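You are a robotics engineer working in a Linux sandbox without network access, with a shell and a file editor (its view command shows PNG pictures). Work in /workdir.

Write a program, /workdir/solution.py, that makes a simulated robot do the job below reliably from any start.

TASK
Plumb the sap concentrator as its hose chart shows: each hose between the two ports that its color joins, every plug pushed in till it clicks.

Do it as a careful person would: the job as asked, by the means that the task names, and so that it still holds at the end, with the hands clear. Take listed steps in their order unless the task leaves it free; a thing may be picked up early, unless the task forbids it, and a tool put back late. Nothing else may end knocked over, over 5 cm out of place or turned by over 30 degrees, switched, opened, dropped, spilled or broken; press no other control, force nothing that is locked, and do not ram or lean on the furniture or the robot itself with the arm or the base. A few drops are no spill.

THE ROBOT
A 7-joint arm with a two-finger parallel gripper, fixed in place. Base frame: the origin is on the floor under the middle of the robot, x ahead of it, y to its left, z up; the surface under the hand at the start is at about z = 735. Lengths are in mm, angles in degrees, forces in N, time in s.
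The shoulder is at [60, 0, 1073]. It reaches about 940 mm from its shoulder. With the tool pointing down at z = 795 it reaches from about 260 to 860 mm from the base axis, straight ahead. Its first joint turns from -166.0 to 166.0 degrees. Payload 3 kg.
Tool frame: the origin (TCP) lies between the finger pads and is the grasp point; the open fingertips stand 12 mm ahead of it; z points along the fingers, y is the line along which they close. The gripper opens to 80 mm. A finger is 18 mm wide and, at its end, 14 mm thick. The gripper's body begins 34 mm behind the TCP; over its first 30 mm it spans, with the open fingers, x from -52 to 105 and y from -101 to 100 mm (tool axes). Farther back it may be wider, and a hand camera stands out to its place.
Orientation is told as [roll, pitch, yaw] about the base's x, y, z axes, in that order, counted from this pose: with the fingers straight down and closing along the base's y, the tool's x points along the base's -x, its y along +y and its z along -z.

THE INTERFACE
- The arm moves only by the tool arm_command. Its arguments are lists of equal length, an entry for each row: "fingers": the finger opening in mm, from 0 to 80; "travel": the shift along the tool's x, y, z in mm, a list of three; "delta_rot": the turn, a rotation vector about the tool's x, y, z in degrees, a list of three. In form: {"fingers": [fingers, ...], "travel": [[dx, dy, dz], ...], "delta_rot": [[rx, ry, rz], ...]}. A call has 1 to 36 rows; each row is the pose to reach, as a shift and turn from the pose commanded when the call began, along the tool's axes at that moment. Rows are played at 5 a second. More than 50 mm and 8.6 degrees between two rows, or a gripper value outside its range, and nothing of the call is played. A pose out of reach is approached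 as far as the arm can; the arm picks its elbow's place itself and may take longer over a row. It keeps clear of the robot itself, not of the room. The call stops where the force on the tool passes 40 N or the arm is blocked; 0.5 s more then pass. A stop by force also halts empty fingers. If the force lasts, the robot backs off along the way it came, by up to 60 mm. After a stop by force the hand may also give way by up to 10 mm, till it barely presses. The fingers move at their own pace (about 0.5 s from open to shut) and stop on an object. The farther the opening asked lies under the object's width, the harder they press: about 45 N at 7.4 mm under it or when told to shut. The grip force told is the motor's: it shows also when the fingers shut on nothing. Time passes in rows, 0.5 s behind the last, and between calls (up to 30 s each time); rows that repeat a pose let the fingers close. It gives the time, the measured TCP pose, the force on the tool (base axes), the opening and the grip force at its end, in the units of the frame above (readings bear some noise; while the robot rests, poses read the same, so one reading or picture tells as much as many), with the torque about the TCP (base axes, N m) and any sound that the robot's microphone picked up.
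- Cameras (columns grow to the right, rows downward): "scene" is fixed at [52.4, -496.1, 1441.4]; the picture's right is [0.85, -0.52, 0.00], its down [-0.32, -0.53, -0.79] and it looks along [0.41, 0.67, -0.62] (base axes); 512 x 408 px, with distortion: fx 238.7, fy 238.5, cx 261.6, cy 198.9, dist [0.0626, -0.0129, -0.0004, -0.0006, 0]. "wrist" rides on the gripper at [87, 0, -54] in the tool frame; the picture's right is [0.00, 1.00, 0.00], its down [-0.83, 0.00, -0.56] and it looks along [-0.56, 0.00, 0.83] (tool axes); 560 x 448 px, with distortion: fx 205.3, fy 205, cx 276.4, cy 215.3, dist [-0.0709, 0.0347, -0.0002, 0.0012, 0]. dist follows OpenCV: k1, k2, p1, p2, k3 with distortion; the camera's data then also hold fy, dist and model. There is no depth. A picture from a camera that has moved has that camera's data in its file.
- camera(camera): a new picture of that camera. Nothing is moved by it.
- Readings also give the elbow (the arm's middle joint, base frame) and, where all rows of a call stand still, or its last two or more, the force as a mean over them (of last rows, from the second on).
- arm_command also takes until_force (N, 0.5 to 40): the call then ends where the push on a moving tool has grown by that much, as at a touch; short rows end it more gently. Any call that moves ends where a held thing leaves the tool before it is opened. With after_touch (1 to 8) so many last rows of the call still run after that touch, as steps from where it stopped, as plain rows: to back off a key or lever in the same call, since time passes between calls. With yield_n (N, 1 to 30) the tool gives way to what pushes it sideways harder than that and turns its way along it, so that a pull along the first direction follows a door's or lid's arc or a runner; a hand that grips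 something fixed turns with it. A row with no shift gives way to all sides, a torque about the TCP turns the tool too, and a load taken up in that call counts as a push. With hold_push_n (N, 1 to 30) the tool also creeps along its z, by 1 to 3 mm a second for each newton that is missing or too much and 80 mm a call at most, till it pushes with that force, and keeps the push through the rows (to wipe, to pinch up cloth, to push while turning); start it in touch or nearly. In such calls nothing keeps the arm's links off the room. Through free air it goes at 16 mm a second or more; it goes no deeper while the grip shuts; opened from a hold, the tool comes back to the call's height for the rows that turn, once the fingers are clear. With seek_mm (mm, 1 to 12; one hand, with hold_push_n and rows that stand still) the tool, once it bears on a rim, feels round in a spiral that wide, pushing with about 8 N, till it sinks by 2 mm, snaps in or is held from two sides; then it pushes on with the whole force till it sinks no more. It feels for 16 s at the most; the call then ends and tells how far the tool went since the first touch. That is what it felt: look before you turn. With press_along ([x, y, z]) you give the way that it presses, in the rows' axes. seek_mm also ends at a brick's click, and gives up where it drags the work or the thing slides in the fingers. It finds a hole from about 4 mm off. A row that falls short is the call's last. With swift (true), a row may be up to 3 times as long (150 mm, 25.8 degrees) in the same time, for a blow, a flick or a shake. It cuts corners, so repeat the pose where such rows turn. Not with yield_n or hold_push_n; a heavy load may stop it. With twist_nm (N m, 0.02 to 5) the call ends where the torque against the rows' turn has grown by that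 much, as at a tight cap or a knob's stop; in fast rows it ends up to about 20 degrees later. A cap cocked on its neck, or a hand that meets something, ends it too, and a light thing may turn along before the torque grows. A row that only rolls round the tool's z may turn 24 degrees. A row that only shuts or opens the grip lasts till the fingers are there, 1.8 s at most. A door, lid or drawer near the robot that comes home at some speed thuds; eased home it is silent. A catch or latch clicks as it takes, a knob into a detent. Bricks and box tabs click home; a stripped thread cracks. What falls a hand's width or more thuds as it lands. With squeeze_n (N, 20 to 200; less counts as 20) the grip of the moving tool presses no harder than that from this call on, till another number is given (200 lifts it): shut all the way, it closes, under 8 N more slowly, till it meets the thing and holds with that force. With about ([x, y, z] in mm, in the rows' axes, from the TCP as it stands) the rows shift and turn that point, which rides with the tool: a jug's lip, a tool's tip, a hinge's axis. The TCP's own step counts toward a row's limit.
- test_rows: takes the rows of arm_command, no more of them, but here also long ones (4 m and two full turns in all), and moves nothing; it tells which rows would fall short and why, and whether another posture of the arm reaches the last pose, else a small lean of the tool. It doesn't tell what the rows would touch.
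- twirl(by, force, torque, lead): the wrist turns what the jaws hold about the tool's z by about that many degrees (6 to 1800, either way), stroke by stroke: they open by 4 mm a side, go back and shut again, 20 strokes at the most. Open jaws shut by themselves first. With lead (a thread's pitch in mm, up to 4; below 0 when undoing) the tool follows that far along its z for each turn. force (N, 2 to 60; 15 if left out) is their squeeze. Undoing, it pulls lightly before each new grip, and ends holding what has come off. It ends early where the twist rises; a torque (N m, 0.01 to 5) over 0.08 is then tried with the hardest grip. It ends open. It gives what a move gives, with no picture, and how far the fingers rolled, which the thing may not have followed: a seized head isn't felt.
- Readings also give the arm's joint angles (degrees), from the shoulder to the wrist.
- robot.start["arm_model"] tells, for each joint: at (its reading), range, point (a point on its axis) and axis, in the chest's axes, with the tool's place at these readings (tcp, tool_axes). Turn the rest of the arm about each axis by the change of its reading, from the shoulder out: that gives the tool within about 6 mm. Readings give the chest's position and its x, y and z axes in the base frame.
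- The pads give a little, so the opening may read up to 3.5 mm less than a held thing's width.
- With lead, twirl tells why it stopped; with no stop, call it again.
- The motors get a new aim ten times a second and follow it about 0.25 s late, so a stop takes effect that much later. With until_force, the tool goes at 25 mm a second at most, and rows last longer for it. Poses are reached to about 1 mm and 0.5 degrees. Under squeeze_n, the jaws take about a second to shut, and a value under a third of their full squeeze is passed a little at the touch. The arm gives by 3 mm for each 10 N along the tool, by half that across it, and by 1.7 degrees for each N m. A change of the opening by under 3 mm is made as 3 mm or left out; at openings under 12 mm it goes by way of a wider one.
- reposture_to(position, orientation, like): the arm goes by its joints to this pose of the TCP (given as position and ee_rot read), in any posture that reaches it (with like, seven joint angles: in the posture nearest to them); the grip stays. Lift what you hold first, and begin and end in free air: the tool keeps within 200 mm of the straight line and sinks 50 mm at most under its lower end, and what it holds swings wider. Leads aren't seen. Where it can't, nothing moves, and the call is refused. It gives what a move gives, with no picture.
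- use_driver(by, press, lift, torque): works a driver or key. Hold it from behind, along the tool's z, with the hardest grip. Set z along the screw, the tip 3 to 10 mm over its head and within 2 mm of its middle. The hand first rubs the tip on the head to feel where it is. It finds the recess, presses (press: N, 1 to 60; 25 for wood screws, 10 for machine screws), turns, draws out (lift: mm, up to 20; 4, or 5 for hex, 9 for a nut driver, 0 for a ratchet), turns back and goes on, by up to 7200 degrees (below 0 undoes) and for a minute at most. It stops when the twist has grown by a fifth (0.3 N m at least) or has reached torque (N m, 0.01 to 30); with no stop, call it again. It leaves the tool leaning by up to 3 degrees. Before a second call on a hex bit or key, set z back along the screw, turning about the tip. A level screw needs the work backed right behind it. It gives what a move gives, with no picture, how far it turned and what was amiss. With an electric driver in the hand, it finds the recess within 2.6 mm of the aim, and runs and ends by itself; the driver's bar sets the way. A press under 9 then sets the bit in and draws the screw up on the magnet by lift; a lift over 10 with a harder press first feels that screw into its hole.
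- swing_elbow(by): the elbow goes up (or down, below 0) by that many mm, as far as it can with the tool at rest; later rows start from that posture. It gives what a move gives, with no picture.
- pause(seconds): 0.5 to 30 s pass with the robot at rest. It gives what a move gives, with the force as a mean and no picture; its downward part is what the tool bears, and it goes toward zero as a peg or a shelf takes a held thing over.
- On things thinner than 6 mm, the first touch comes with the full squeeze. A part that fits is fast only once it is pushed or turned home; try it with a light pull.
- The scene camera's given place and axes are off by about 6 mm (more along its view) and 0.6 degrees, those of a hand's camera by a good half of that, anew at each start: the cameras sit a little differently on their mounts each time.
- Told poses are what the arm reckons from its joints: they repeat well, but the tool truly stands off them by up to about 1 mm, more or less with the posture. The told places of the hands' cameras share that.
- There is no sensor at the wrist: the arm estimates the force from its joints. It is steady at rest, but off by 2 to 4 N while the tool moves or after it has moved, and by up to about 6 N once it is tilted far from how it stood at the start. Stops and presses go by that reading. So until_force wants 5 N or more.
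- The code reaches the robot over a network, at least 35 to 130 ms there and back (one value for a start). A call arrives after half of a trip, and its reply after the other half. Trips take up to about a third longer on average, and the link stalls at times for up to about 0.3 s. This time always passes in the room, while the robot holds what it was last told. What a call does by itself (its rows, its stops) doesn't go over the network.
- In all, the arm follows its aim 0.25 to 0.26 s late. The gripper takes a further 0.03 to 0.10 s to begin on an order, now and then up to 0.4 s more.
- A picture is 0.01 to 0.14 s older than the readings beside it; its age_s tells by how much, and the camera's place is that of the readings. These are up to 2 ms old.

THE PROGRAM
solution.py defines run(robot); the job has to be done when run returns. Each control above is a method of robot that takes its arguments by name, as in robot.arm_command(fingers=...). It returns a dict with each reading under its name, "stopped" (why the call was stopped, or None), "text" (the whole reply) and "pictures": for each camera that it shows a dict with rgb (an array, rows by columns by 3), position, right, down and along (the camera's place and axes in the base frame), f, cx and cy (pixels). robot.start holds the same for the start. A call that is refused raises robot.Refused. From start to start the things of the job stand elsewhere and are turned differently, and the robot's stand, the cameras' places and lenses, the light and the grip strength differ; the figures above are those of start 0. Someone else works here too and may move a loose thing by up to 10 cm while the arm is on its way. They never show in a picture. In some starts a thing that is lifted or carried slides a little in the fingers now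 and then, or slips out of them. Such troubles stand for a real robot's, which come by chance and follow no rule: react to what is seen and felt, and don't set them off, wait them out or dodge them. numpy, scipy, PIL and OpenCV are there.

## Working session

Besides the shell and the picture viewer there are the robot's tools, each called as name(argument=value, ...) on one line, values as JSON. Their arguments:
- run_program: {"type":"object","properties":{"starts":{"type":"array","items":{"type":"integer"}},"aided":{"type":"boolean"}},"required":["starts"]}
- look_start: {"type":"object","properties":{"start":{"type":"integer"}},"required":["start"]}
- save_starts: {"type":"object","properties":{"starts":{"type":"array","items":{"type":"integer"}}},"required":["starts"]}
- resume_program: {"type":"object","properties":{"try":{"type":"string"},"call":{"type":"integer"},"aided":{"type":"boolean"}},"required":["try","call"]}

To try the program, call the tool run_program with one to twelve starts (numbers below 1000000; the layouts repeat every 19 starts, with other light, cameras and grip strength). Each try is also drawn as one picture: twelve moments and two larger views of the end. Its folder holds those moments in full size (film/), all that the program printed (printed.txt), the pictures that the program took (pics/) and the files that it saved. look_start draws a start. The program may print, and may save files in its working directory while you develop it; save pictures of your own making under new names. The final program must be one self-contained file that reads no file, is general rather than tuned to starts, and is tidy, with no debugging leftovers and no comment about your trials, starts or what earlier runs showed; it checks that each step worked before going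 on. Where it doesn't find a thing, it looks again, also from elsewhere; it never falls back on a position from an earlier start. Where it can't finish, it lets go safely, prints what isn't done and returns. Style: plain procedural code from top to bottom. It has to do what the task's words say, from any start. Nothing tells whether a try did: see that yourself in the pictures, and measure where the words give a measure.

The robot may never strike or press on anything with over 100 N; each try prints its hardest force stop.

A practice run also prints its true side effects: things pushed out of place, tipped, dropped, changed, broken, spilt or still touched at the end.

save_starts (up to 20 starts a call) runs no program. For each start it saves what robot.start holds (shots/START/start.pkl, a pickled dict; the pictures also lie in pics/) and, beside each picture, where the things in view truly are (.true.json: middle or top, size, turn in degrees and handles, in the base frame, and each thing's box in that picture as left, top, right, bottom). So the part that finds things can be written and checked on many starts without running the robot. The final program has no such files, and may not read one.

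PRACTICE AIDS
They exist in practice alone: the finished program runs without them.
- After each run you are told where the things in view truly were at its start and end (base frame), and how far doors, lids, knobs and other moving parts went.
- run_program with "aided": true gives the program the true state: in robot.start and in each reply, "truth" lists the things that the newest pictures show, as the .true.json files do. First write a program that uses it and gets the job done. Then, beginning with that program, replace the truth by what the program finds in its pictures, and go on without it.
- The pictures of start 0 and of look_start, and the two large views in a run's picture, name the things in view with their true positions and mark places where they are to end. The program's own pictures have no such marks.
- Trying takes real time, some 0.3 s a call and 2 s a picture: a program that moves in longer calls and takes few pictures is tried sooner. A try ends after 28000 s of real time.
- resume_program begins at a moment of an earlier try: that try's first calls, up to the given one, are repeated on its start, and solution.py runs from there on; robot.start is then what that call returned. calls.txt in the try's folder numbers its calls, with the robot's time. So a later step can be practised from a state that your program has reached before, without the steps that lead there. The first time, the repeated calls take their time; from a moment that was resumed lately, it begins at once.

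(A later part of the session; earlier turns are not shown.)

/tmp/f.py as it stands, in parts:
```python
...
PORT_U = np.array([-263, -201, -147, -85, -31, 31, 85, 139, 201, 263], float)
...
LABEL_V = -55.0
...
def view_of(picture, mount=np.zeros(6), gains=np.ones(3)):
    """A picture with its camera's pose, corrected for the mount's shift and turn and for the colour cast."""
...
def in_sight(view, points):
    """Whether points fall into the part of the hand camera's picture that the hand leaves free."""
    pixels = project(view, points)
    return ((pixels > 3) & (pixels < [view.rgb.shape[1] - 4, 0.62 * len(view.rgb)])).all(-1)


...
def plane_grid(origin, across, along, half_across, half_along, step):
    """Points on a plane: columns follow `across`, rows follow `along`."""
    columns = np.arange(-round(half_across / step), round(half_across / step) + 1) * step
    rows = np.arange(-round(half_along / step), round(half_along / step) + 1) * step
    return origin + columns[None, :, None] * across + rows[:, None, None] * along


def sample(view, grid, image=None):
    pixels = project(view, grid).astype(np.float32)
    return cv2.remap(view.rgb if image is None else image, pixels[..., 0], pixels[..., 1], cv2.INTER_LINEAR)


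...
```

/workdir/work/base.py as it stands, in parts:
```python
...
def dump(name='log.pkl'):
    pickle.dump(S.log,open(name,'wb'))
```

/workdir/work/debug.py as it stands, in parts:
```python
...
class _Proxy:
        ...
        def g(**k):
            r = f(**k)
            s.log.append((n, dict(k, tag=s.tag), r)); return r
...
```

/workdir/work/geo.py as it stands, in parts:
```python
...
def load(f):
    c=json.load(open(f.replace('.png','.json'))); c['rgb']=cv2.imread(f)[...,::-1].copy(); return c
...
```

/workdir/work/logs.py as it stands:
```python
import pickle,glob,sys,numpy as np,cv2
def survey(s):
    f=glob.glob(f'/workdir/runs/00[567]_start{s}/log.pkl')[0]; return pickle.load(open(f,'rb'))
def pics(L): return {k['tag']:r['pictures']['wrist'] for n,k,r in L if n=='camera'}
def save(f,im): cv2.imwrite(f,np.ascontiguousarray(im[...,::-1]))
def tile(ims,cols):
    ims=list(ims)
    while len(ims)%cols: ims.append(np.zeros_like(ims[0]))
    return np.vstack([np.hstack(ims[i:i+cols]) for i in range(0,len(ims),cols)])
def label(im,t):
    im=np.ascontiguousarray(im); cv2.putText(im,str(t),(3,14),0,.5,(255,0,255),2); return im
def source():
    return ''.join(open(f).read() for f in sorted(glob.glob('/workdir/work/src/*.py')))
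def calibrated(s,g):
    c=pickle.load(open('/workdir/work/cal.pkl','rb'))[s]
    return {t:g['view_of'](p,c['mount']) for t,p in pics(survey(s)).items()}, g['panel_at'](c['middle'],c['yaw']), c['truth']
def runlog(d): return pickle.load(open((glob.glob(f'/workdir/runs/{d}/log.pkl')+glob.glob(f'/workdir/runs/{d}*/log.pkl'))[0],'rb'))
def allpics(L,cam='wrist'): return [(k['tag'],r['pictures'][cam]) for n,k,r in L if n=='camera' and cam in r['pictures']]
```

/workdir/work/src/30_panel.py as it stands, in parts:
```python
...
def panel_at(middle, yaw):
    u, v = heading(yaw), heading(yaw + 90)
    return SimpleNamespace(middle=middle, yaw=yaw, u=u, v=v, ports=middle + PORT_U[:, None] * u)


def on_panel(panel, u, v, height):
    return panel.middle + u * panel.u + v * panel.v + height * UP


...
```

run_program(starts=[77,78,80,81,90,94], aided=true)

```text
start 77: the program ran to its end; ended at 1665 s after 1316 calls; force stops 0; side effects: none; picture: runs/038_start77/film.png
truly, at the start (base frame, mm): white hose middle [238.0, 668.0, 785.0]; white hose plug middle [152.0, 734.0, 743.0], turned -85.0 degrees; white hose plug middle [283.0, 583.0, 766.0], turned -32.0 degrees; yellow hose middle [407.0, 574.0, 751.0]; yellow hose plug middle [324.0, 542.0, 766.0], turned -45.0 degrees; yellow hose plug middle [375.0, 491.0, 766.0], turned -45.0 degrees; green hose middle [498.0, 484.0, 751.0]; green hose plug middle [414.0, 451.0, 766.0], turned -45.0 degrees; green hose plug middle [465.0, 400.0, 766.0], turned -45.0 degrees; blue hose middle [588.0, 393.0, 751.0]; blue hose plug middle [505.0, 361.0, 766.0], turned -45.0 degrees; blue hose plug middle [556.0, 310.0, 766.0], turned -45.0 degrees; red hose middle [679.0, 303.0, 751.0]; red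 hose plug middle [595.0, 270.0, 766.0], turned -45.0 degrees; red hose plug middle [646.0, 219.0, 766.0], turned -45.0 degrees
truly, at the end (base frame, mm): white hose middle [291.0, 568.0, 791.0]; white hose plug middle [210.0, 568.0, 766.0], turned -32.0 degrees; white hose plug middle [291.0, 486.0, 766.0], turned -19.0 degrees; yellow hose middle [312.0, 556.0, 779.0]; yellow hose plug middle [251.0, 524.0, 766.0], turned 4.0 degrees; yellow hose plug middle [334.0, 442.0, 766.0], turned -7.0 degrees; green hose middle [498.0, 481.0, 751.0]; green hose plug middle [411.0, 451.0, 766.0], turned -48.0 degrees; green hose plug middle [463.0, 400.0, 766.0], turned -53.0 degrees; blue hose middle [505.0, 370.0, 770.0]; blue hose plug middle [416.0, 360.0, 766.0], turned -7.0 degrees; blue hose plug middle [536.0, 240.0, 766.0], turned -7.0 degrees; red hose middle [574.0, 312.0, 774.0]; red hose plug middle [492.0, 284.0, 766.0], turned -7.0 degrees; red hose plug middle [580.0, 197.0, 766.0], turned -31.0 degrees; hose rest middle [433.0, 422.0, 748.0], turned -45.0 degrees
drop 0
168 loose white s0.47 uvh [-422.   81.  -17.] tilt 86 top 60 barb -31 el 12 
168 plan 174 pinch 78 slant 75 [4.   0.   6.75] 24.0 wall (-369, 80, -6, 0) 
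174 pinch failed 
207 loose white s0.36 uvh [-418.   56.  -17.] tilt 90 top 72 barb -18 el 17 
207 plan 334 pinch 83 slant -79 [-4.  0.  8.] 24.0 wall (-180, -68, 0, 90) 
214 pinch failed 
249 loose white s0.33 uvh [-414.   48.  -16.] tilt 88 top 73 barb -17 el 17 
249 plan 173 pinch 90 slant 91 [4. 0. 8.] 24.0 wall (-369, 50, -6, 0) 
258 shove 8.0 
270 held s0.70 [-0.3 -0.4 -0. ] p4 z38 true [-3.  0. -0.] t7 
295 not there 
311 not there 
327 not there 
357 loose green None 
363 loose green None 
369 loose green None 
375 loose green None 
405 loose green None 
411 loose green None 
417 loose green None 
423 loose green None 
453 loose green None 
459 loose green None 
465 loose green None 
471 loose green None 
501 loose green None 
507 loose green None 
513 loose green None 
519 loose green None 
549 loose green None 
555 loose green None 
561 loose green None 
567 loose green None 
597 loose green None 
603 loose green None 
609 loose green None 
615 loose green None 
643 not there 
659 not there 
675 not there 
730 loose green None 
736 loose green None 
742 loose green None 
748 loose green None 
778 loose green None 
784 loose green None 
790 loose green None 
796 loose green None 
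826 loose green None 
832 loose green None 
838 loose green None 
844 loose green None 
876 loose green None 
882 loose green None 
888 loose green None 
894 loose green None 
924 loose green None 
930 loose green None 
936 loose green None 
942 loose green None 
972 loose green None 
978 loose green None 
984 loose green None 
990 loose green None 
1032 loose green None 
1038 loose green None 
1044 loose green None 
1050 loose green None 
1080 loose green None 
1086 loose green None 
1092 loose green None 
1098 loose green None 
1128 loose green None 
1134 loose green None 
1140 loose green None 
1146 loose green None 
1177 loose green None 
1183 loose green None 
1189 loose green None 
1195 loose green None 
1225 loose green None 
1231 loose green None 
1237 loose green None 
1243 loose green None 
1273 loose green None 
1279 loose green None 
1285 loose green None 
1291 loose green None 
Not done: these hoses aren't plugged in at both ends: green.

start 78: the program ran to its end; ended at 698 s after 423 calls; force stops 1, the hardest at 40 N; side effects: none; picture: runs/038_start78/film.png
truly, at the start (base frame, mm): white hose middle [337.0, 624.0, 750.0]; white hose plug middle [258.0, 606.0, 766.0], turned -46.0 degrees; white hose plug middle [308.0, 554.0, 766.0], turned -46.0 degrees; yellow hose middle [427.0, 532.0, 751.0]; yellow hose plug middle [347.0, 514.0, 766.0], turned -46.0 degrees; yellow hose plug middle [397.0, 462.0, 766.0], turned -46.0 degrees; green hose middle [516.0, 441.0, 750.0]; green hose plug middle [436.0, 421.0, 766.0], turned -46.0 degrees; green hose plug middle [485.0, 369.0, 766.0], turned -46.0 degrees; blue hose middle [605.0, 349.0, 750.0]; blue hose plug middle [524.0, 329.0, 766.0], turned -46.0 degrees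; blue hose plug middle [574.0, 277.0, 766.0], turned -46.0 degrees; red hose middle [694.0, 236.0, 769.0]; red hose plug middle [613.0, 236.0, 766.0], turned -50.0 degrees; red hose plug middle [694.0, 141.0, 745.0], turned -49.0 degrees
truly, at the end (base frame, mm): white hose middle [271.0, 525.0, 766.0]; white hose plug middle [208.0, 497.0, 766.0], turned -7.0 degrees; white hose plug middle [290.0, 416.0, 766.0], turned -3.0 degrees; yellow hose middle [317.0, 482.0, 770.0]; yellow hose plug middle [252.0, 454.0, 766.0], turned -7.0 degrees; yellow hose plug middle [334.0, 372.0, 766.0], turned -6.0 degrees; green hose middle [439.0, 363.0, 770.0]; green hose plug middle [372.0, 333.0, 766.0], turned -7.0 degrees; green hose plug middle [454.0, 251.0, 766.0], turned -7.0 degrees; blue hose middle [505.0, 294.0, 771.0]; blue hose plug middle [416.0, 290.0, 766.0], turned -8.0 degrees; blue hose plug middle [536.0, 170.0, 766.0], turned -6.0 degrees; red hose middle [603.0, 214.0, 770.0]; red hose plug middle [496.0, 209.0, 766.0], turned -78.0 degrees; red hose plug middle [578.0, 127.0, 766.0], turned -7.0 degrees; hose rest middle [456.0, 390.0, 748.0], turned -47.0 degrees
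drop 0
95 held s0.53 [12.1  0.7 -0. ] p-3 z21 true [-1.  0. 15.] t5 
99 missed t=163.3 uvh=[-91.9   9.8  55.8] w=15.4 F=[2.7, -1.6, 0.4] stopped in row 2: the force on t
104 held s0.77 [ 3.1  0.5 -0.2] p-11 z36 true [-1.  0.  1.] t2 
215 loose red s0.66 uvh [330.  96. -16.] tilt 92 top -94 barb 176 el 10 
226 DROP pick red 
229 lost 
261 loose red s0.61 uvh [220.  98.  21.] tilt 17 top 111 barb 98 el -16 
261 plan 10 pinch 9 slant 4 [0. 0. 0.] 21.0 wall None 
273 held s0.80 [ 0.   0.1 -0.1] p7 z34 true [-2.  0. -0.] t8 
316 loose red s0.38 uvh [337.  18. -15.] tilt 93 top -91 barb -178 el 42 
370 loose red s0.62 uvh [212. -59.  10.] tilt 90 top -138 barb 132 el 22 
370 plan 112 pinch 78 slant -78 [-4.   0.   5.5] 24.0 wall (210, -68, 0, 90) 
389 held s0.57 [-4.  -1.2 -0.2] p-10 z30 true [-5.  1. -1.] t7 
All ten plugs have clicked into their ports.

start 80: the program ran to its end; ended at 649 s after 408 calls; force stops 0; side effects: none; picture: runs/038_start80/film.png
truly, at the start (base frame, mm): white hose middle [353.0, 623.0, 751.0]; white hose plug middle [244.0, 630.0, 745.0], turned -160.0 degrees; white hose plug middle [320.0, 545.0, 766.0], turned -50.0 degrees; yellow hose middle [443.0, 539.0, 751.0]; yellow hose plug middle [359.0, 506.0, 766.0], turned -45.0 degrees; yellow hose plug middle [410.0, 455.0, 766.0], turned -45.0 degrees; green hose middle [533.0, 448.0, 751.0]; green hose plug middle [450.0, 415.0, 766.0], turned -45.0 degrees; green hose plug middle [501.0, 364.0, 766.0], turned -45.0 degrees; blue hose middle [624.0, 358.0, 751.0]; blue hose plug middle [540.0, 325.0, 766.0], turned -45.0 degrees; blue hose plug middle [591.0, 274.0, 766.0], turned -45.0 degrees; red hose middle [714.0, 267.0, 751.0]; red hose plug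 middle [631.0, 234.0, 766.0], turned -45.0 degrees; red hose plug middle [682.0, 183.0, 766.0], turned -45.0 degrees; hose rest middle [472.0, 386.0, 748.0], turned -45.0 degrees
truly, at the end (base frame, mm): white hose middle [346.0, 542.0, 787.0]; white hose plug middle [248.0, 529.0, 766.0], turned -82.0 degrees; white hose plug middle [327.0, 450.0, 766.0], turned -36.0 degrees; yellow hose middle [407.0, 476.0, 771.0]; yellow hose plug middle [291.0, 485.0, 766.0], turned -83.0 degrees; yellow hose plug middle [373.0, 403.0, 766.0], turned -83.0 degrees; green hose middle [528.0, 352.0, 774.0]; green hose plug middle [411.0, 365.0, 766.0], turned -79.0 degrees; green hose plug middle [493.0, 283.0, 766.0], turned -83.0 degrees; blue hose middle [585.0, 291.0, 772.0]; blue hose plug middle [455.0, 321.0, 766.0], turned -83.0 degrees; blue hose plug middle [575.0, 201.0, 766.0], turned -82.0 degrees; red hose middle [650.0, 227.0, 769.0]; red hose plug middle [532.0, 243.0, 766.0], turned -99.0 degrees; red hose plug middle [618.0, 158.0, 766.0], turned -83.0 degrees; hose rest middle [472.0, 385.0, 748.0], turned -45.0 degrees
drop 1
88 pick blue s0.69 yaw -54 h7 
96 held s0.43 [ 4.1  0.3 -0. ] p-5 z21 true [-4.  1.  7.] t3 
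100 missed t=155.8 uvh=[33.4  2.6 47.5] w=16.0 F=[-1.2, -0.3, 2.0] stopped in row 3: the force on the
105 held s0.62 [-2.3  0.3 -0. ] p-3 z27 true [-3.  0.  0.] t2 
140 pick green s0.62 yaw -3 h7 
149 held s0.47 [ 6.1  0.5 -0. ] p-3 z20 true [-2.  1.  7.] t3 
153 missed t=234.1 uvh=[88.9  3.7 47. ] w=16.0 F=[-2.2, -0.9, 1.8] stopped in row 3: the force on the
158 held s0.69 [-0.1  0.4 -0.1] p-6 z27 true [-2.  0.  0.] t1 
227 loose white s0.64 uvh [-335.   72.  -14.] tilt 76 top 99 barb 0 el 29 
272 pick failed t=426.0 uvh=[-262.3   -7.2   30.3] w=30.9 F=[0.0, 1.0, 4.7] stopped in row 4: the force on
293 loose white s0.60 uvh [-248.  -22.   11.] tilt 75 top 121 barb 26 el 18 
293 plan 164 pinch 79 slant 59 [4. 0. 8.] 24.0 wall (-369, -10, -6, 0) 
304 shove 3.2 
307 DROP shove 3.2 
308 lost 
327 pick white s0.55 yaw -60 h10 
332 pick failed 
353 loose white s0.57 uvh [-223.  -35.   11.] tilt 73 top 137 barb 43 el 15 
353 plan 154 pinch 71 slant 50 [4.  0.  5.5] 24.0 wall (-120, -68, 0, 90) 
361 shove 3.5 
372 held s0.43 [ 2.9  0.6 -0.1] p-5 z31 true [1. 1. 1.] t2 
All ten plugs have clicked into their ports.

start 81: the program ran to its end; ended at 577 s after 356 calls; force stops 1, the hardest at 40 N; side effects: none; picture: runs/038_start81/film.png
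truly, at the start (base frame, mm): white hose middle [281.0, 771.0, 751.0]; white hose plug middle [198.0, 738.0, 766.0], turned -45.0 degrees; white hose plug middle [249.0, 687.0, 766.0], turned -45.0 degrees; yellow hose middle [372.0, 680.0, 751.0]; yellow hose plug middle [288.0, 648.0, 766.0], turned -45.0 degrees; yellow hose plug middle [339.0, 597.0, 766.0], turned -45.0 degrees; green hose middle [462.0, 590.0, 751.0]; green hose plug middle [379.0, 557.0, 766.0], turned -45.0 degrees; green hose plug middle [430.0, 506.0, 766.0], turned -45.0 degrees; blue hose middle [553.0, 499.0, 751.0]; blue hose plug middle [469.0, 467.0, 766.0], turned -45.0 degrees; blue hose plug middle [520.0, 416.0, 766.0], turned -45.0 degrees; red hose middle [627.0, 342.0, 759.0]; red hose plug middle [561.0, 376.0, 766.0], turned -52.0 degrees; red hose plug middle [619.0, 283.0, 743.0], turned 96.0 degrees
truly, at the end (base frame, mm): white hose middle [241.0, 709.0, 769.0]; white hose plug middle [173.0, 674.0, 766.0], turned -7.0 degrees; white hose plug middle [254.0, 592.0, 766.0], turned 5.0 degrees; yellow hose middle [286.0, 666.0, 772.0]; yellow hose plug middle [217.0, 630.0, 766.0], turned -7.0 degrees; yellow hose plug middle [298.0, 548.0, 766.0], turned -8.0 degrees; green hose middle [410.0, 544.0, 770.0]; green hose plug middle [337.0, 510.0, 766.0], turned -7.0 degrees; green hose plug middle [419.0, 428.0, 766.0], turned -7.0 degrees; blue hose middle [470.0, 475.0, 773.0]; blue hose plug middle [380.0, 466.0, 766.0], turned -7.0 degrees; blue hose plug middle [501.0, 346.0, 766.0], turned -7.0 degrees; red hose middle [532.0, 357.0, 784.0]; red hose plug middle [460.0, 388.0, 766.0], turned -60.0 degrees; red hose plug middle [541.0, 294.0, 766.0], turned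 160.0 degrees; hose rest middle [402.0, 528.0, 748.0], turned -45.0 degrees
drop 1
199 loose red s0.44 uvh [326.  42. -16.] tilt 91 top 38 barb -52 el -5 
253 loose red s0.51 uvh [232. -27.   8.] tilt 91 top 28 barb -62 el -7 
253 plan 130 pinch 71 slant -79 [-4.    0.    6.75] 24.0 wall (210, -68, 0, 90) 
264 DROP plan 130 pinch 71 sl 
265 lost 
299 loose red s0.50 uvh [242. -43.   9.] tilt 90 top 25 barb -65 el 2 
299 plan 122 pinch 63 slant -78 [-4.    0.    6.75] 24.0 wall (210, -68, 0, 90) 
316 held s0.87 [ 4.8  0.4 -0. ] p-2 z32 true [ 1.  1. -0.] t2 
All ten plugs have clicked into their ports.

start 90: the program ran to its end; ended at 596 s after 365 calls; force stops 0; side effects: none; picture: runs/038_start90/film.png
truly, at the start (base frame, mm): white hose middle [257.0, 545.0, 768.0]; white hose plug middle [224.0, 533.0, 744.0], turned 100.0 degrees; white hose plug middle [318.0, 477.0, 766.0], turned -20.0 degrees; yellow hose middle [443.0, 468.0, 751.0]; yellow hose plug middle [359.0, 435.0, 766.0], turned -45.0 degrees; yellow hose plug middle [410.0, 384.0, 766.0], turned -45.0 degrees; green hose middle [533.0, 377.0, 751.0]; green hose plug middle [450.0, 345.0, 766.0], turned -45.0 degrees; green hose plug middle [501.0, 294.0, 766.0], turned -45.0 degrees; blue hose middle [624.0, 287.0, 751.0]; blue hose plug middle [540.0, 254.0, 766.0], turned -45.0 degrees; blue hose plug middle [591.0, 203.0, 766.0], turned -45.0 degrees; red hose middle [714.0, 196.0, 751.0]; red hose plug middle [631.0, 164.0, 766.0], turned -45.0 degrees; red hose plug middle [682.0, 113.0, 766.0], turned -45.0 degrees; hose rest middle [472.0, 316.0, 748.0], turned -45.0 degrees
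truly, at the end (base frame, mm): white hose middle [262.0, 442.0, 776.0]; white hose plug middle [245.0, 453.0, 766.0], turned -159.0 degrees; white hose plug middle [326.0, 380.0, 766.0], turned -18.0 degrees; yellow hose middle [407.0, 405.0, 771.0]; yellow hose plug middle [291.0, 414.0, 766.0], turned -83.0 degrees; yellow hose plug middle [373.0, 332.0, 766.0], turned -83.0 degrees; green hose middle [528.0, 283.0, 775.0]; green hose plug middle [411.0, 294.0, 766.0], turned -79.0 degrees; green hose plug middle [493.0, 212.0, 766.0], turned -83.0 degrees; blue hose middle [585.0, 220.0, 772.0]; blue hose plug middle [455.0, 250.0, 766.0], turned -83.0 degrees; blue hose plug middle [575.0, 130.0, 766.0], turned -82.0 degrees; red hose middle [651.0, 155.0, 769.0]; red hose plug middle [531.0, 172.0, 766.0], turned -99.0 degrees; red hose plug middle [618.0, 87.0, 766.0], turned -83.0 degrees; hose rest middle [475.0, 311.0, 748.0], turned -45.0 degrees
drop 1
86 pick blue s0.61 yaw -57 h7 
95 held s0.55 [ 6.3 -0.5 -0. ] p-1 z21 true [-2.  1.  7.] t2 
99 missed t=155.8 uvh=[34.5  4.9 47.8] w=15.9 F=[-0.4, 2.9, 2.3] stopped in row 3: the force on the 
104 held s0.75 [ 0.4 -0.6 -0. ] p-2 z28 true [-2.  1.  0.] t1 
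212 loose white s0.50 uvh [-329.   38.  -16.] tilt 89 top 53 barb -38 el 4 
264 loose white s0.58 uvh [-247.  -39.    5.] tilt 89 top 43 barb -46 el -29 
264 plan 215 pinch 81 slant -77 [-4.  0.  8.] 24.0 wall (-120, -68, 0, 90) 
275 DROP plan 215 pinch 81 sl 
276 lost 
309 loose white s0.57 uvh [-249.  -46.    7.] tilt 87 top 47 barb -41 el -30 
309 plan 209 pinch 74 slant -86 [-4.    0.    6.75] 24.0 wall (-120, -68, 0, 90) 
329 held s0.54 [-2.5 -0.2 -0.5] p-16 z30 true [-10.   1.  -0.] t5 
All ten plugs have clicked into their ports.

start 94: the program ran to its end; ended at 548 s after 347 calls; force stops 0; side effects: none; picture: runs/038_start94/film.png
truly, at the start (base frame, mm): white hose middle [629.0, -211.0, 751.0]; white hose plug middle [597.0, -127.0, 766.0], turned -135.0 degrees; white hose plug middle [546.0, -178.0, 766.0], turned -135.0 degrees; yellow hose middle [539.0, -301.0, 751.0]; yellow hose plug middle [506.0, -218.0, 766.0], turned -135.0 degrees; yellow hose plug middle [455.0, -269.0, 766.0], turned -135.0 degrees; green hose middle [448.0, -392.0, 751.0]; green hose plug middle [416.0, -308.0, 766.0], turned -135.0 degrees; green hose plug middle [365.0, -359.0, 766.0], turned -135.0 degrees; blue hose middle [358.0, -482.0, 751.0]; blue hose plug middle [325.0, -399.0, 766.0], turned -135.0 degrees; blue hose plug middle [274.0, -450.0, 766.0], turned -135.0 degrees; red hose middle [207.0, -607.0, 756.0]; red hose plug middle [235.0, -490.0, 766.0], turned -144.0 degrees; red hose plug middle [87.0, -640.0, 745.0], turned -126.0 degrees
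truly, at the end (base frame, mm): white hose middle [568.0, -170.0, 769.0]; white hose plug middle [533.0, -102.0, 766.0], turned -98.0 degrees; white hose plug middle [451.0, -183.0, 766.0], turned -85.0 degrees; yellow hose middle [524.0, -215.0, 772.0]; yellow hose plug middle [489.0, -145.0, 766.0], turned -97.0 degrees; yellow hose plug middle [407.0, -228.0, 766.0], turned -98.0 degrees; green hose middle [403.0, -339.0, 770.0]; green hose plug middle [369.0, -266.0, 766.0], turned -97.0 degrees; green hose plug middle [287.0, -348.0, 766.0], turned -97.0 degrees; blue hose middle [334.0, -398.0, 773.0]; blue hose plug middle [325.0, -310.0, 766.0], turned -98.0 degrees; blue hose plug middle [205.0, -430.0, 766.0], turned -97.0 degrees; red hose middle [235.0, -493.0, 769.0]; red hose plug middle [243.0, -390.0, 766.0], turned 169.0 degrees; red hose plug middle [162.0, -470.0, 766.0], turned -66.0 degrees; hose rest middle [388.0, -329.0, 748.0], turned -135.0 degrees
drop 1
207 loose red s0.60 uvh [430.  70. -19.] tilt 87 top -115 barb 155 el 2 
207 plan 139 pinch 59 slant -75 [-4.  0.  8.] 24.0 wall (270, -68, 0, 90) 
224 held s0.56 [-4.   0.1 -0.1] p-7 z30 true [-5.  0. -0.] t7 
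261 DROP pick red 
261 snag 
295 loose red s0.41 uvh [128. 170.  -4.] tilt 5 top -6 barb 30 el -4 
295 plan 31 pinch 28 slant 1 [0.07027624 0.         5.5       ] 24.0 wall None 
309 held s0.70 [ 2.9  0.9 -0.3] p13 z28 true [-1.  1. -0.] t10 
All ten plugs have clicked into their ports.
```

```bash
cd /workdir/work; grep -n "stock\|above" ../runs/038_start77/notes.txt | cut -c1-60 | head -30; cat shots.py; python3 - <<'E'
import sys; sys.path.insert(0,'/workdir/work')
from logs import *
L=runlog('038_start77'); print(L[0][1])
E
python3 shots.py 038_start77 2 16 3 0.8
```

```text
1:15 stock wyygbbrr [0, 1, 2, 3, 4, 5, 6, 7, 8, 9] t=16.6 uv
3:20 above 0.75 1.00 t=31.0 uvh=[-93.4 138.4  95.7] w=31.0 F
7:43 above 0.77 1.00 t=62.9 uvh=[-165.2  138.6   95. ] w=30.
11:66 above 0.83 1.00 t=97.9 uvh=[163.1 138.9  94. ] w=30.6 
15:87 above 0.82 1.00 t=135.4 uvh=[ 91.2 138.4  94.1] w=30.6
19:107 above 0.75 1.00 t=168.2 uvh=[291.3 138.1  94.8] w=30.
23:129 above 0.74 1.00 t=199.4 uvh=[218.9 138.3  94.3] w=30.
30:189 stock w [0, 2, 4, 6] t=286.6 uvh=[-310.1   80.2  160.
34:231 stock w [0, 2, 4, 6] t=343.6 uvh=[-310.1   78.3  160.
40:291 stock w [2, 4, 6] t=457.6 uvh=[-310.3   79.8  160.5] 
41:293 above 0.92 1.00 t=460.7 uvh=[-223.3  137.1   96. ] w=
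43:307 stock w [2, 4, 6] t=475.0 uvh=[-310.9   79.7  161.2] 
44:309 above 0.91 1.00 t=477.9 uvh=[-222.7  137.1   95.6] w=
46:323 stock w [2, 4, 6] t=492.3 uvh=[-310.    79.2  161.1] 
47:325 above 0.92 1.00 t=495.3 uvh=[-222.8  137.3   95.7] w=
49:339 stock wg [2, 4, 6] t=509.8 uvh=[-310.3   78.2  160.7]
54:387 stock w [2, 4, 6] t=564.8 uvh=[-310.5   78.8  160.7] 
59:435 stock w [2, 4, 6] t=621.0 uvh=[-310.2   79.5  160.5] 
64:483 stock w [2, 4, 6] t=674.2 uvh=[-310.    79.   160.7] 
69:531 stock w [2, 4, 6] t=729.7 uvh=[-309.8   78.8  160.7] 
74:579 stock w [2, 4, 6] t=786.5 uvh=[-309.5   78.9  160.2] 
79:627 stock w [2, 4, 6] t=840.8 uvh=[-310.    79.   160.5] 
80:639 stock w [2, 4, 6] t=857.1 uvh=[-310.2   79.   160.4] 
81:641 above 0.93 1.00 t=860.5 uvh=[-223.2  136.8   95.5] w=
83:655 stock w [2, 4, 6] t=875.5 uvh=[-310.4   78.7  160.7] 
84:657 above 0.92 1.00 t=878.5 uvh=[-222.5  137.    95.3] w=
86:671 stock w [2, 4, 6] t=893.2 uvh=[-310.2   78.   160.2] 
87:673 above 0.91 1.00 t=896.6 uvh=[-223.1  136.9   95.2] w=
89:687 stock wg [2, 4, 6] t=911.7 uvh=[-309.5   78.2  160.1]
90:689 above 0.91 1.00 t=914.9 uvh=[-222.4  136.6   95.2] w=
import sys,re; sys.path.insert(0,'/workdir/work')
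from logs import *
# run a b cols scale [crop]
L=runlog(sys.argv[1]); a,b=int(sys.argv[2]),int(sys.argv[3]); cols=int(sys.argv[4]); sc=float(sys.argv[5]); cr=list(map(int,sys.argv[6:10])) or [0,340,60,500]
ims=[]
for i,(n,k,r) in enumerate(L):
    if n=='camera' and a<=i<=b:
        p=r['pictures'][k['camera']]['rgb']; c=np.zeros((448,560,3),np.uint8); c[:p.shape[0],:p.shape[1]]=p
        ims.append(label(cv2.resize(c[cr[0]:cr[1],cr[2]:cr[3]],None,fx=sc,fy=sc,interpolation=cv2.INTER_CUBIC if sc>=1 else cv2.INTER_AREA),i))
print(len(ims)); save('/workdir/work/g.png',tile(ims[:60],cols))
{'mount': array([2.35990112, 0.80644364, 4.74142544, 0.36958444, 0.03455412,
       0.33503069]), 'gains': array([1.02678571, 1.        , 1.        ]), 'middle': array([393.24716458, 378.55493307, 761.12026618]), 'yaw': np.float64(-44.93760825366974)}
7
```

View /workdir/work/g.png

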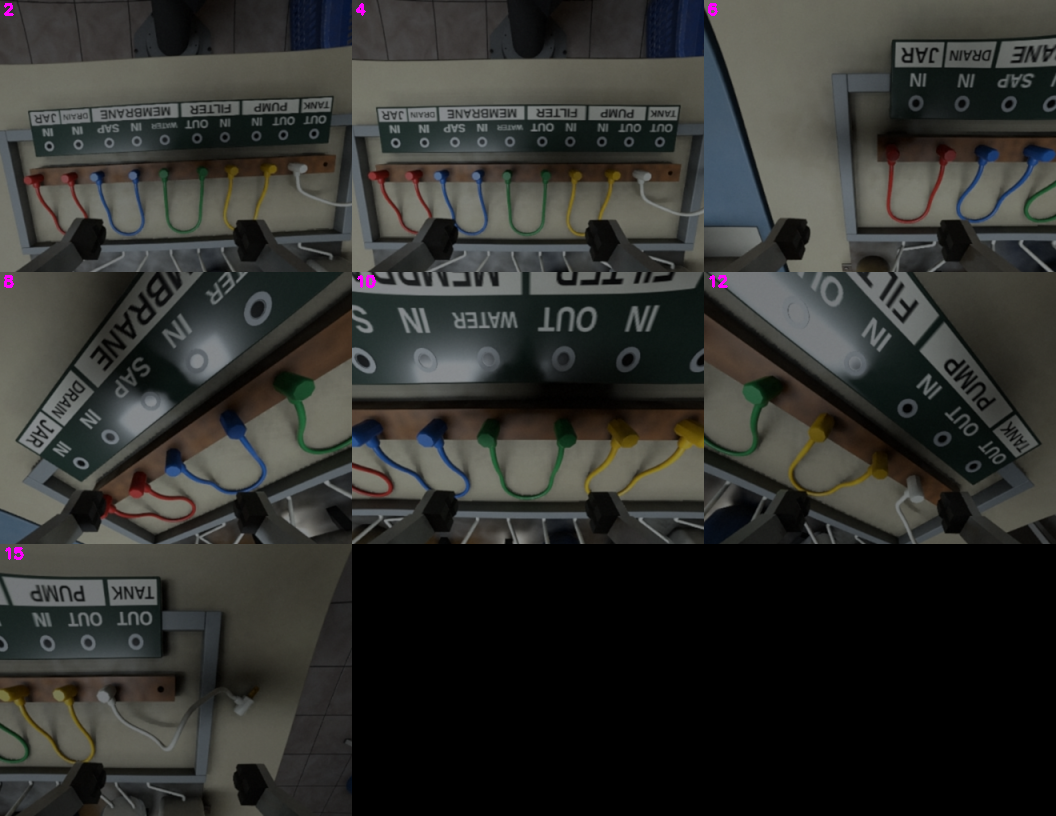

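```bash
cd /workdir/work; cat logs.py | head -60; cat > x1.py <<'E'
import sys,glob,pickle; sys.path.insert(0,'/workdir/work')
from logs import *
exec(source())
out={}
for f in sorted(glob.glob('/workdir/runs/0[0-9]*/log.pkl')):
    run=f.split('/')[-2]; s=int(run.split('start')[1])
    if int(run[:3])<16: continue
    try: L=pickle.load(open(f,'rb'))
    except Exception: continue
    c=L[0][1]
    if 'mount' not in c or L[1][0]!='reposture_to': continue
    cams=[r['pictures']['wrist'] for n,k,r in L[:22] if n=='camera' and k['camera']=='wrist']
    P=panel_at(c['middle'],c['yaw'])
    out[s]=dict(pics=cams[1:7],chart=cams[7] if len(cams)>7 else None,mount=c['mount'],middle=c['middle'],yaw=c['yaw'],start=L[0][2]['pictures'],run=run)
pickle.dump(out,open('surveys.pkl','wb'))
for s,d in sorted(out.items()):
    P=panel_at(d['middle'],d['yaw']); views=[view_of(p,d['mount']) for p in d['pics']]
    strip=plane_grid(on_panel(P,0,LABEL_V,0),P.u,P.v,PORT_U[-1],9,2.0)
    lv=[]
    for v in views:
        px=sample(v,strip)[in_sight(v,strip)].astype(float).max(1) if in_sight(v,strip).any() else [0]
        lv.append(int(np.percentile(px,85)))
    print(s,lv,end=' | ')
E
python3 x1.py
```

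```text
import pickle,glob,sys,numpy as np,cv2
def survey(s):
    f=glob.glob(f'/workdir/runs/00[567]_start{s}/log.pkl')[0]; return pickle.load(open(f,'rb'))
def pics(L): return {k['tag']:r['pictures']['wrist'] for n,k,r in L if n=='camera'}
def save(f,im): cv2.imwrite(f,np.ascontiguousarray(im[...,::-1]))
def tile(ims,cols):
    ims=list(ims)
    while len(ims)%cols: ims.append(np.zeros_like(ims[0]))
    return np.vstack([np.hstack(ims[i:i+cols]) for i in range(0,len(ims),cols)])
def label(im,t):
    im=np.ascontiguousarray(im); cv2.putText(im,str(t),(3,14),0,.5,(255,0,255),2); return im
def source():
    return ''.join(open(f).read() for f in sorted(glob.glob('/workdir/work/src/*.py')))
def calibrated(s,g):
    c=pickle.load(open('/workdir/work/cal.pkl','rb'))[s]
    return {t:g['view_of'](p,c['mount']) for t,p in pics(survey(s)).items()}, g['panel_at'](c['middle'],c['yaw']), c['truth']
def runlog(d): return pickle.load(open((glob.glob(f'/workdir/runs/{d}/log.pkl')+glob.glob(f'/workdir/runs/{d}*/log.pkl'))[0],'rb'))
def allpics(L,cam='wrist'): return [(k['tag'],r['pictures'][cam]) for n,k,r in L if n=='camera' and cam in r['pictures']]
1 [225, 189, 228, 235, 220, 238] | 2 [220, 189, 209, 235, 207, 240] | 4 [237, 200, 225, 233, 242, 245] | 5 [244, 196, 238, 234, 221, 255] | 14 [241, 233, 249, 243, 220, 252] | 18 [254, 253, 238, 228, 227, 254] | 22 [241, 179, 230, 225, 200, 252] | 29 [254, 230, 246, 243, 215, 255] | 30 [206, 181, 184, 186, 178, 235] | 31 [235, 196, 216, 219, 209, 255] | 32 [208, 194, 213, 214, 212, 221] | 33 [238, 250, 234, 254, 246, 255] | 34 [252, 252, 241, 243, 243, 255] | 35 [228, 211, 208, 224, 211, 255] | 36 [242, 194, 245, 230, 230, 255] | 37 [255, 226, 254, 255, 254, 255] | 38 [255, 251, 251, 255, 249, 255] | 39 [255, 248, 254, 255, 253, 255] | 40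 [232, 223, 222, 211, 235, 254] | 41 [233, 188, 236, 232, 208, 255] | 42 [248, 187, 223, 232, 205, 255] | 43 [254, 219, 241, 252, 251, 255] | 44 [255, 229, 250, 240, 249, 255] | 49 [255, 251, 254, 235, 245, 255] | 52 [254, 208, 225, 235, 227, 248] | 56 [228, 201, 232, 234, 221, 255] | 57 [251, 237, 246, 233, 233, 255] | 58 [230, 173, 235, 228, 235, 255] | 59 [247, 246, 234, 241, 236, 255] | 60 [228, 200, 212, 230, 245, 255] | 61 [223, 238, 225, 229, 242, 227] | 62 [254, 231, 251, 0, 241, 255] | 63 [229, 195, 214, 219, 211, 224] | 64 [216, 171, 209, 225, 219, 238] | 65 [249, 245, 254, 247, 216, 252] | 66 [240, 191, 212, 231, 197, 250] | 67 [232, 173, 219, 206, 211, 243] | 68 [245, 186, 216, 215, 211, 234] | 76 [250, 254, 238, 255, 247, 255] | 77 [128, 101, 116, 125, 103, 115] | 78 [253, 210, 246, 242, 243, 255] | 79 [239, 176, 239, 222, 231, 255] | 80 [229, 193, 206, 233, 212, 246] | 81 [251, 199, 224, 217, 225, 253] | 82 [253, 212, 249, 254, 246, 255] | 83 [255, 255, 255, 255, 255, 255] | 84 [237, 201, 236, 218, 199, 255] | 85 [231, 189, 220, 235, 240, 242] | 86 [229, 233, 226, 208, 203, 233] | 88 [255, 221, 253, 255, 246, 255] | 89 [243, 220, 236, 231, 230, 255] | 90 [231, 192, 230, 219, 208, 250] | 94 [255, 230, 255, 254, 253, 255] | 
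```

```bash
cd /workdir/work; cat > x2.py <<'E'
import sys,glob,pickle; sys.path.insert(0,'/workdir/work')
from logs import *
rows=[]
for f in glob.glob('/workdir/shots/*/start.pkl'):
    s=int(f.split('/')[-2]); d=pickle.load(open(f,'rb')); o=[s]
    for cam in ('wrist','scene'):
        p=d['pictures'][cam]['rgb'].astype(np.float32); g=p.mean(2)
        m=p.reshape(-1,3).mean(0)
        noise=np.median(np.abs(g-cv2.medianBlur(g,3))[g>40]*1.0) if 0 else np.percentile(np.abs(cv2.Laplacian(g,cv2.CV_32F)),30)
        o+=[g.mean(),np.percentile(g,98),np.log(m[0]/m[2]),np.log(m[1]**2/m[0]/m[2])/2,noise,(g>250).mean()]
    rows.append(o)
R=np.array(rows); np.set_printoptions(precision=2,suppress=True,linewidth=200); print(len(R))
for j,n in enumerate(['mean','p98','r/b','g','noise','sat']*2):
    o=np.argsort(R[:,j+1]); print(n,'med %.2f'%np.median(R[:,j+1]),'low',[(int(R[i,0]),round(R[i,j+1],2)) for i in o[:5]],'high',[(int(R[i,0]),round(R[i,j+1],2)) for i in o[::-1][:5]])
E
python3 x2.py | sed 's/np.float64//g'; du -sh ../shots ../runs; df -h /workdir | tail -1
```

```text
99
mean med 127.23 low [(77, (55.19)), (4, (94.05)), (30, (97.94)), (64, (100.27)), (93, (100.77))] high [(10, (171.46)), (47, (165.3)), (83, (164.75)), (69, (161.05)), (75, (156.71))]
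p98 med 244.67 low [(77, (127.67)), (97, (191.33)), (4, (202.33)), (30, (203.0)), (23, (205.0))] high [(91, (255.0)), (43, (255.0)), (12, (255.0)), (10, (255.0)), (47, (255.0))]
r/b med 0.07 low [(42, (-0.1)), (63, (-0.1)), (29, (-0.08)), (90, (-0.07)), (47, (-0.05))] high [(39, (0.31)), (65, (0.22)), (83, (0.2)), (70, (0.19)), (8, (0.19))]
g med 0.02 low [(39, (-0.01)), (54, (-0.01)), (47, (-0.01)), (26, (-0.01)), (29, (-0.0))] high [(90, (0.07)), (59, (0.05)), (96, (0.04)), (38, (0.04)), (98, (0.04))]
noise med 1.67 low [(64, (1.0)), (72, (1.0)), (91, (1.0)), (41, (1.0)), (2, (1.0))] high [(66, (3.33)), (33, (3.33)), (38, (3.33)), (63, (3.33)), (23, (3.0))]
sat med 0.01 low [(64, (0.0)), (23, (0.0)), (39, (0.0)), (54, (0.0)), (77, (0.0))] high [(10, (0.27)), (83, (0.13)), (47, (0.1)), (75, (0.09)), (49, (0.09))]
mean med 113.99 low [(93, (78.34)), (97, (89.84)), (9, (90.53)), (4, (90.73)), (8, (91.18))] high [(45, (141.39)), (43, (136.02)), (28, (134.85)), (74, (132.15)), (56, (131.71))]
p98 med 248.00 low [(93, (200.33)), (19, (209.0)), (31, (210.67)), (8, (214.0)), (4, (214.67))] high [(38, (255.0)), (45, (255.0)), (49, (255.0)), (94, (255.0)), (21, (255.0))]
r/b med 0.11 low [(32, (-0.08)), (64, (-0.05)), (63, (-0.02)), (77, (-0.01)), (58, (-0.01))] high [(65, (0.46)), (46, (0.41)), (55, (0.33)), (1, (0.3)), (26, (0.29))]
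g med 0.02 low [(17, (-0.01)), (27, (-0.01)), (31, (-0.01)), (29, (-0.01)), (2, (-0.0))] high [(65, (0.11)), (75, (0.05)), (94, (0.05)), (7, (0.04)), (50, (0.04))]
noise med 2.33 low [(17, (1.33)), (93, (1.33)), (50, (1.33)), (88, (1.33)), (63, (1.33))] high [(56, (4.0)), (3, (4.0)), (42, (4.0)), (27, (3.67)), (95, (3.67))]
sat med 0.02 low [(93, (0.0)), (33, (0.0)), (8, (0.0)), (5, (0.0)), (23, (0.0))] high [(45, (0.08)), (21, (0.07)), (38, (0.07)), (49, (0.06)), (71, (0.06))]
201M	../shots
8.2G	../runs
/dev/vda        252G   11G   71G  14% /
```

save_starts(starts=[200,201,202,203,204,205,206,207,208,209,210,211,212,213,214,215,216,217,218,219])

```text
shots/200: start.pkl, pics/000_scene.true.json, pics/000_wrist.true.json
shots/201: start.pkl, pics/000_scene.true.json, pics/000_wrist.true.json
shots/202: start.pkl, pics/000_scene.true.json, pics/000_wrist.true.json
shots/203: start.pkl, pics/000_scene.true.json, pics/000_wrist.true.json
shots/204: start.pkl, pics/000_scene.true.json, pics/000_wrist.true.json
shots/205: start.pkl, pics/000_scene.true.json, pics/000_wrist.true.json
shots/206: start.pkl, pics/000_scene.true.json, pics/000_wrist.true.json
shots/207: start.pkl, pics/000_scene.true.json, pics/000_wrist.true.json
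shots/208: start.pkl, pics/000_scene.true.json, pics/000_wrist.true.json
shots/209: start.pkl, pics/000_scene.true.json, pics/000_wrist.true.json
shots/210: start.pkl, pics/000_scene.true.json, pics/000_wrist.true.json
shots/211: start.pkl, pics/000_scene.true.json, pics/000_wrist.true.json
shots/212: start.pkl, pics/000_scene.true.json, pics/000_wrist.true.json
shots/213: start.pkl, pics/000_scene.true.json, pics/000_wrist.true.json
shots/214: start.pkl, pics/000_scene.true.json, pics/000_wrist.true.json
shots/215: start.pkl, pics/000_scene.true.json, pics/000_wrist.true.json
shots/216: start.pkl, pics/000_scene.true.json, pics/000_wrist.true.json
shots/217: start.pkl, pics/000_scene.true.json, pics/000_wrist.true.json
shots/218: start.pkl, pics/000_scene.true.json, pics/000_wrist.true.json
shots/219: start.pkl, pics/000_scene.true.json, pics/000_wrist.true.json
```

save_starts(starts=[220,221,222,223,224,225,226,227,228,229,230,231,232,233,234,235,236,237,238,239])

```text
shots/220: start.pkl, pics/000_scene.true.json, pics/000_wrist.true.json
shots/221: start.pkl, pics/000_scene.true.json, pics/000_wrist.true.json
shots/222: start.pkl, pics/000_scene.true.json, pics/000_wrist.true.json
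shots/223: start.pkl, pics/000_scene.true.json, pics/000_wrist.true.json
shots/224: start.pkl, pics/000_scene.true.json, pics/000_wrist.true.json
shots/225: start.pkl, pics/000_scene.true.json, pics/000_wrist.true.json
shots/226: start.pkl, pics/000_scene.true.json, pics/000_wrist.true.json
shots/227: start.pkl, pics/000_scene.true.json, pics/000_wrist.true.json
shots/228: start.pkl, pics/000_scene.true.json, pics/000_wrist.true.json
shots/229: start.pkl, pics/000_scene.true.json, pics/000_wrist.true.json
shots/230: start.pkl, pics/000_scene.true.json, pics/000_wrist.true.json
shots/231: start.pkl, pics/000_scene.true.json, pics/000_wrist.true.json
shots/232: start.pkl, pics/000_scene.true.json, pics/000_wrist.true.json
shots/233: start.pkl, pics/000_scene.true.json, pics/000_wrist.true.json
shots/234: start.pkl, pics/000_scene.true.json, pics/000_wrist.true.json
shots/235: start.pkl, pics/000_scene.true.json, pics/000_wrist.true.json
shots/236: start.pkl, pics/000_scene.true.json, pics/000_wrist.true.json
shots/237: start.pkl, pics/000_scene.true.json, pics/000_wrist.true.json
shots/238: start.pkl, pics/000_scene.true.json, pics/000_wrist.true.json
shots/239: start.pkl, pics/000_scene.true.json, pics/000_wrist.true.json
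```

save_starts(starts=[240,241,242,243,244,245,246,247,248,249,250,251,252,253,254,255,256,257,258,259])

```text
shots/240: start.pkl, pics/000_scene.true.json, pics/000_wrist.true.json
shots/241: start.pkl, pics/000_scene.true.json, pics/000_wrist.true.json
shots/242: start.pkl, pics/000_scene.true.json, pics/000_wrist.true.json
shots/243: start.pkl, pics/000_scene.true.json, pics/000_wrist.true.json
shots/244: start.pkl, pics/000_scene.true.json, pics/000_wrist.true.json
shots/245: start.pkl, pics/000_scene.true.json, pics/000_wrist.true.json
shots/246: start.pkl, pics/000_scene.true.json, pics/000_wrist.true.json
shots/247: start.pkl, pics/000_scene.true.json, pics/000_wrist.true.json
shots/248: start.pkl, pics/000_scene.true.json, pics/000_wrist.true.json
shots/249: start.pkl, pics/000_scene.true.json, pics/000_wrist.true.json
shots/250: start.pkl, pics/000_scene.true.json, pics/000_wrist.true.json
shots/251: start.pkl, pics/000_scene.true.json, pics/000_wrist.true.json
shots/252: start.pkl, pics/000_scene.true.json, pics/000_wrist.true.json
shots/253: start.pkl, pics/000_scene.true.json, pics/000_wrist.true.json
shots/254: start.pkl, pics/000_scene.true.json, pics/000_wrist.true.json
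shots/255: start.pkl, pics/000_scene.true.json, pics/000_wrist.true.json
shots/256: start.pkl, pics/000_scene.true.json, pics/000_wrist.true.json
shots/257: start.pkl, pics/000_scene.true.json, pics/000_wrist.true.json
shots/258: start.pkl, pics/000_scene.true.json, pics/000_wrist.true.json
shots/259: start.pkl, pics/000_scene.true.json, pics/000_wrist.true.json
```

save_starts(starts=[260,261,262,263,264,265,266,267,268,269,270,271,272,273,274,275,276,277,278,279])

```text
shots/260: start.pkl, pics/000_scene.true.json, pics/000_wrist.true.json
shots/261: start.pkl, pics/000_scene.true.json, pics/000_wrist.true.json
shots/262: start.pkl, pics/000_scene.true.json, pics/000_wrist.true.json
shots/263: start.pkl, pics/000_scene.true.json, pics/000_wrist.true.json
shots/264: start.pkl, pics/000_scene.true.json, pics/000_wrist.true.json
shots/265: start.pkl, pics/000_scene.true.json, pics/000_wrist.true.json
shots/266: start.pkl, pics/000_scene.true.json, pics/000_wrist.true.json
shots/267: start.pkl, pics/000_scene.true.json, pics/000_wrist.true.json
shots/268: start.pkl, pics/000_scene.true.json, pics/000_wrist.true.json
shots/269: start.pkl, pics/000_scene.true.json, pics/000_wrist.true.json
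shots/270: start.pkl, pics/000_scene.true.json, pics/000_wrist.true.json
shots/271: start.pkl, pics/000_scene.true.json, pics/000_wrist.true.json
shots/272: start.pkl, pics/000_scene.true.json, pics/000_wrist.true.json
shots/273: start.pkl, pics/000_scene.true.json, pics/000_wrist.true.json
shots/274: start.pkl, pics/000_scene.true.json, pics/000_wrist.true.json
shots/275: start.pkl, pics/000_scene.true.json, pics/000_wrist.true.json
shots/276: start.pkl, pics/000_scene.true.json, pics/000_wrist.true.json
shots/277: start.pkl, pics/000_scene.true.json, pics/000_wrist.true.json
shots/278: start.pkl, pics/000_scene.true.json, pics/000_wrist.true.json
shots/279: start.pkl, pics/000_scene.true.json, pics/000_wrist.true.json
```

save_starts(starts=[280,281,282,283,284,285,286,287,288,289,290,291,292,293,294,295,296,297,298,299])

```text
shots/280: start.pkl, pics/000_scene.true.json, pics/000_wrist.true.json
shots/281: start.pkl, pics/000_scene.true.json, pics/000_wrist.true.json
shots/282: start.pkl, pics/000_scene.true.json, pics/000_wrist.true.json
shots/283: start.pkl, pics/000_scene.true.json, pics/000_wrist.true.json
shots/284: start.pkl, pics/000_scene.true.json, pics/000_wrist.true.json
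shots/285: start.pkl, pics/000_scene.true.json, pics/000_wrist.true.json
shots/286: start.pkl, pics/000_scene.true.json, pics/000_wrist.true.json
shots/287: start.pkl, pics/000_scene.true.json, pics/000_wrist.true.json
shots/288: start.pkl, pics/000_scene.true.json, pics/000_wrist.true.json
shots/289: start.pkl, pics/000_scene.true.json, pics/000_wrist.true.json
shots/290: start.pkl, pics/000_scene.true.json, pics/000_wrist.true.json
shots/291: start.pkl, pics/000_scene.true.json, pics/000_wrist.true.json
shots/292: start.pkl, pics/000_scene.true.json, pics/000_wrist.true.json
shots/293: start.pkl, pics/000_scene.true.json, pics/000_wrist.true.json
shots/294: start.pkl, pics/000_scene.true.json, pics/000_wrist.true.json
shots/295: start.pkl, pics/000_scene.true.json, pics/000_wrist.true.json
shots/296: start.pkl, pics/000_scene.true.json, pics/000_wrist.true.json
shots/297: start.pkl, pics/000_scene.true.json, pics/000_wrist.true.json
shots/298: start.pkl, pics/000_scene.true.json, pics/000_wrist.true.json
shots/299: start.pkl, pics/000_scene.true.json, pics/000_wrist.true.json
```

```bash
cd /workdir/work; python3 x2.py | sed 's/np.float64//g; s/[()]//g'; cat b1.py
```

```text
199
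mean med 125.68 low [77, 55.19, 209, 92.64, 4, 94.05, 249, 96.93, 30, 97.94] high [10, 171.46, 47, 165.3, 83, 164.75, 266, 163.74, 69, 161.05]
p98 med 244.00 low [77, 127.67, 97, 191.33, 259, 191.67, 209, 193.0, 249, 194.67] high [254, 255.0, 242, 255.0, 47, 255.0, 12, 255.0, 43, 255.0]
r/b med 0.07 low [42, -0.1, 63, -0.1, 265, -0.08, 29, -0.08, 291, -0.07] high [39, 0.31, 244, 0.24, 292, 0.23, 65, 0.22, 234, 0.22]
g med 0.02 low [39, -0.01, 54, -0.01, 47, -0.01, 207, -0.01, 26, -0.01] high [90, 0.07, 246, 0.05, 272, 0.05, 277, 0.05, 295, 0.05]
noise med 1.67 low [64, 1.0, 72, 1.0, 270, 1.0, 292, 1.0, 41, 1.0] high [251, 3.33, 283, 3.33, 66, 3.33, 33, 3.33, 244, 3.33]
sat med 0.01 low [54, 0.0, 64, 0.0, 39, 0.0, 261, 0.0, 277, 0.0] high [10, 0.27, 83, 0.13, 266, 0.13, 47, 0.1, 254, 0.1]
mean med 113.10 low [93, 78.34, 265, 86.82, 259, 87.94, 97, 89.84, 9, 90.53] high [254, 157.22, 214, 147.07, 45, 141.39, 263, 140.08, 203, 140.08]
p98 med 246.67 low [93, 200.33, 259, 205.67, 19, 209.0, 31, 210.67, 269, 213.0] high [214, 255.0, 266, 255.0, 254, 255.0, 45, 255.0, 38, 255.0]
r/b med 0.11 low [32, -0.08, 255, -0.06, 200, -0.06, 64, -0.05, 278, -0.04] high [65, 0.46, 46, 0.41, 55, 0.33, 1, 0.3, 26, 0.29]
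g med 0.02 low [289, -0.02, 275, -0.02, 228, -0.01, 17, -0.01, 27, -0.01] high [65, 0.11, 295, 0.07, 283, 0.06, 276, 0.05, 250, 0.05]
noise med 2.33 low [246, 1.33, 17, 1.33, 93, 1.33, 255, 1.33, 50, 1.33] high [56, 4.0, 3, 4.0, 42, 4.0, 27, 3.67, 95, 3.67]
sat med 0.01 low [248, 0.0, 93, 0.0, 233, 0.0, 8, 0.0, 33, 0.0] high [254, 0.17, 218, 0.09, 261, 0.08, 45, 0.08, 21, 0.07]
import sys,json,time; sys.path.insert(0,'/workdir/work')
from logs import *
exec(source())
cal=pickle.load(open('/workdir/work/cal.pkl','rb'))
res={}
def rest_true(s):
    T=json.load(open(f'/workdir/shots/{s}/pics/000_scene.true.json'))['things']
    return {t['name']:t for t in T}
for s in range(99):
    st=pickle.load(open(f'/workdir/shots/{s}/start.pkl','rb'))
    t=time.time(); q=guess_panel([view_of(p) for p in st['pictures'].values()],[]); m,y=q.middle,q.yaw
    c=cal.get(s%19) or cal.get(19)
    P=panel_at(c['middle'],c['yaw']); d=m-P.middle
    if abs(d@P.u)>50 or abs(d@P.v)>35 or abs(wrap(y-P.yaw))>8: print(s,s%19,np.round([d@P.u,d@P.v]),round(wrap(y-P.yaw)),m.round(),P.middle.round(),round(time.time()-t,1))
print({k:(np.round(c['middle'][:2]).tolist(),round(c['yaw'])) for k,c in cal.items()})
T=rest_true(37); print({k:v['centre'] for k,v in T.items()})
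```

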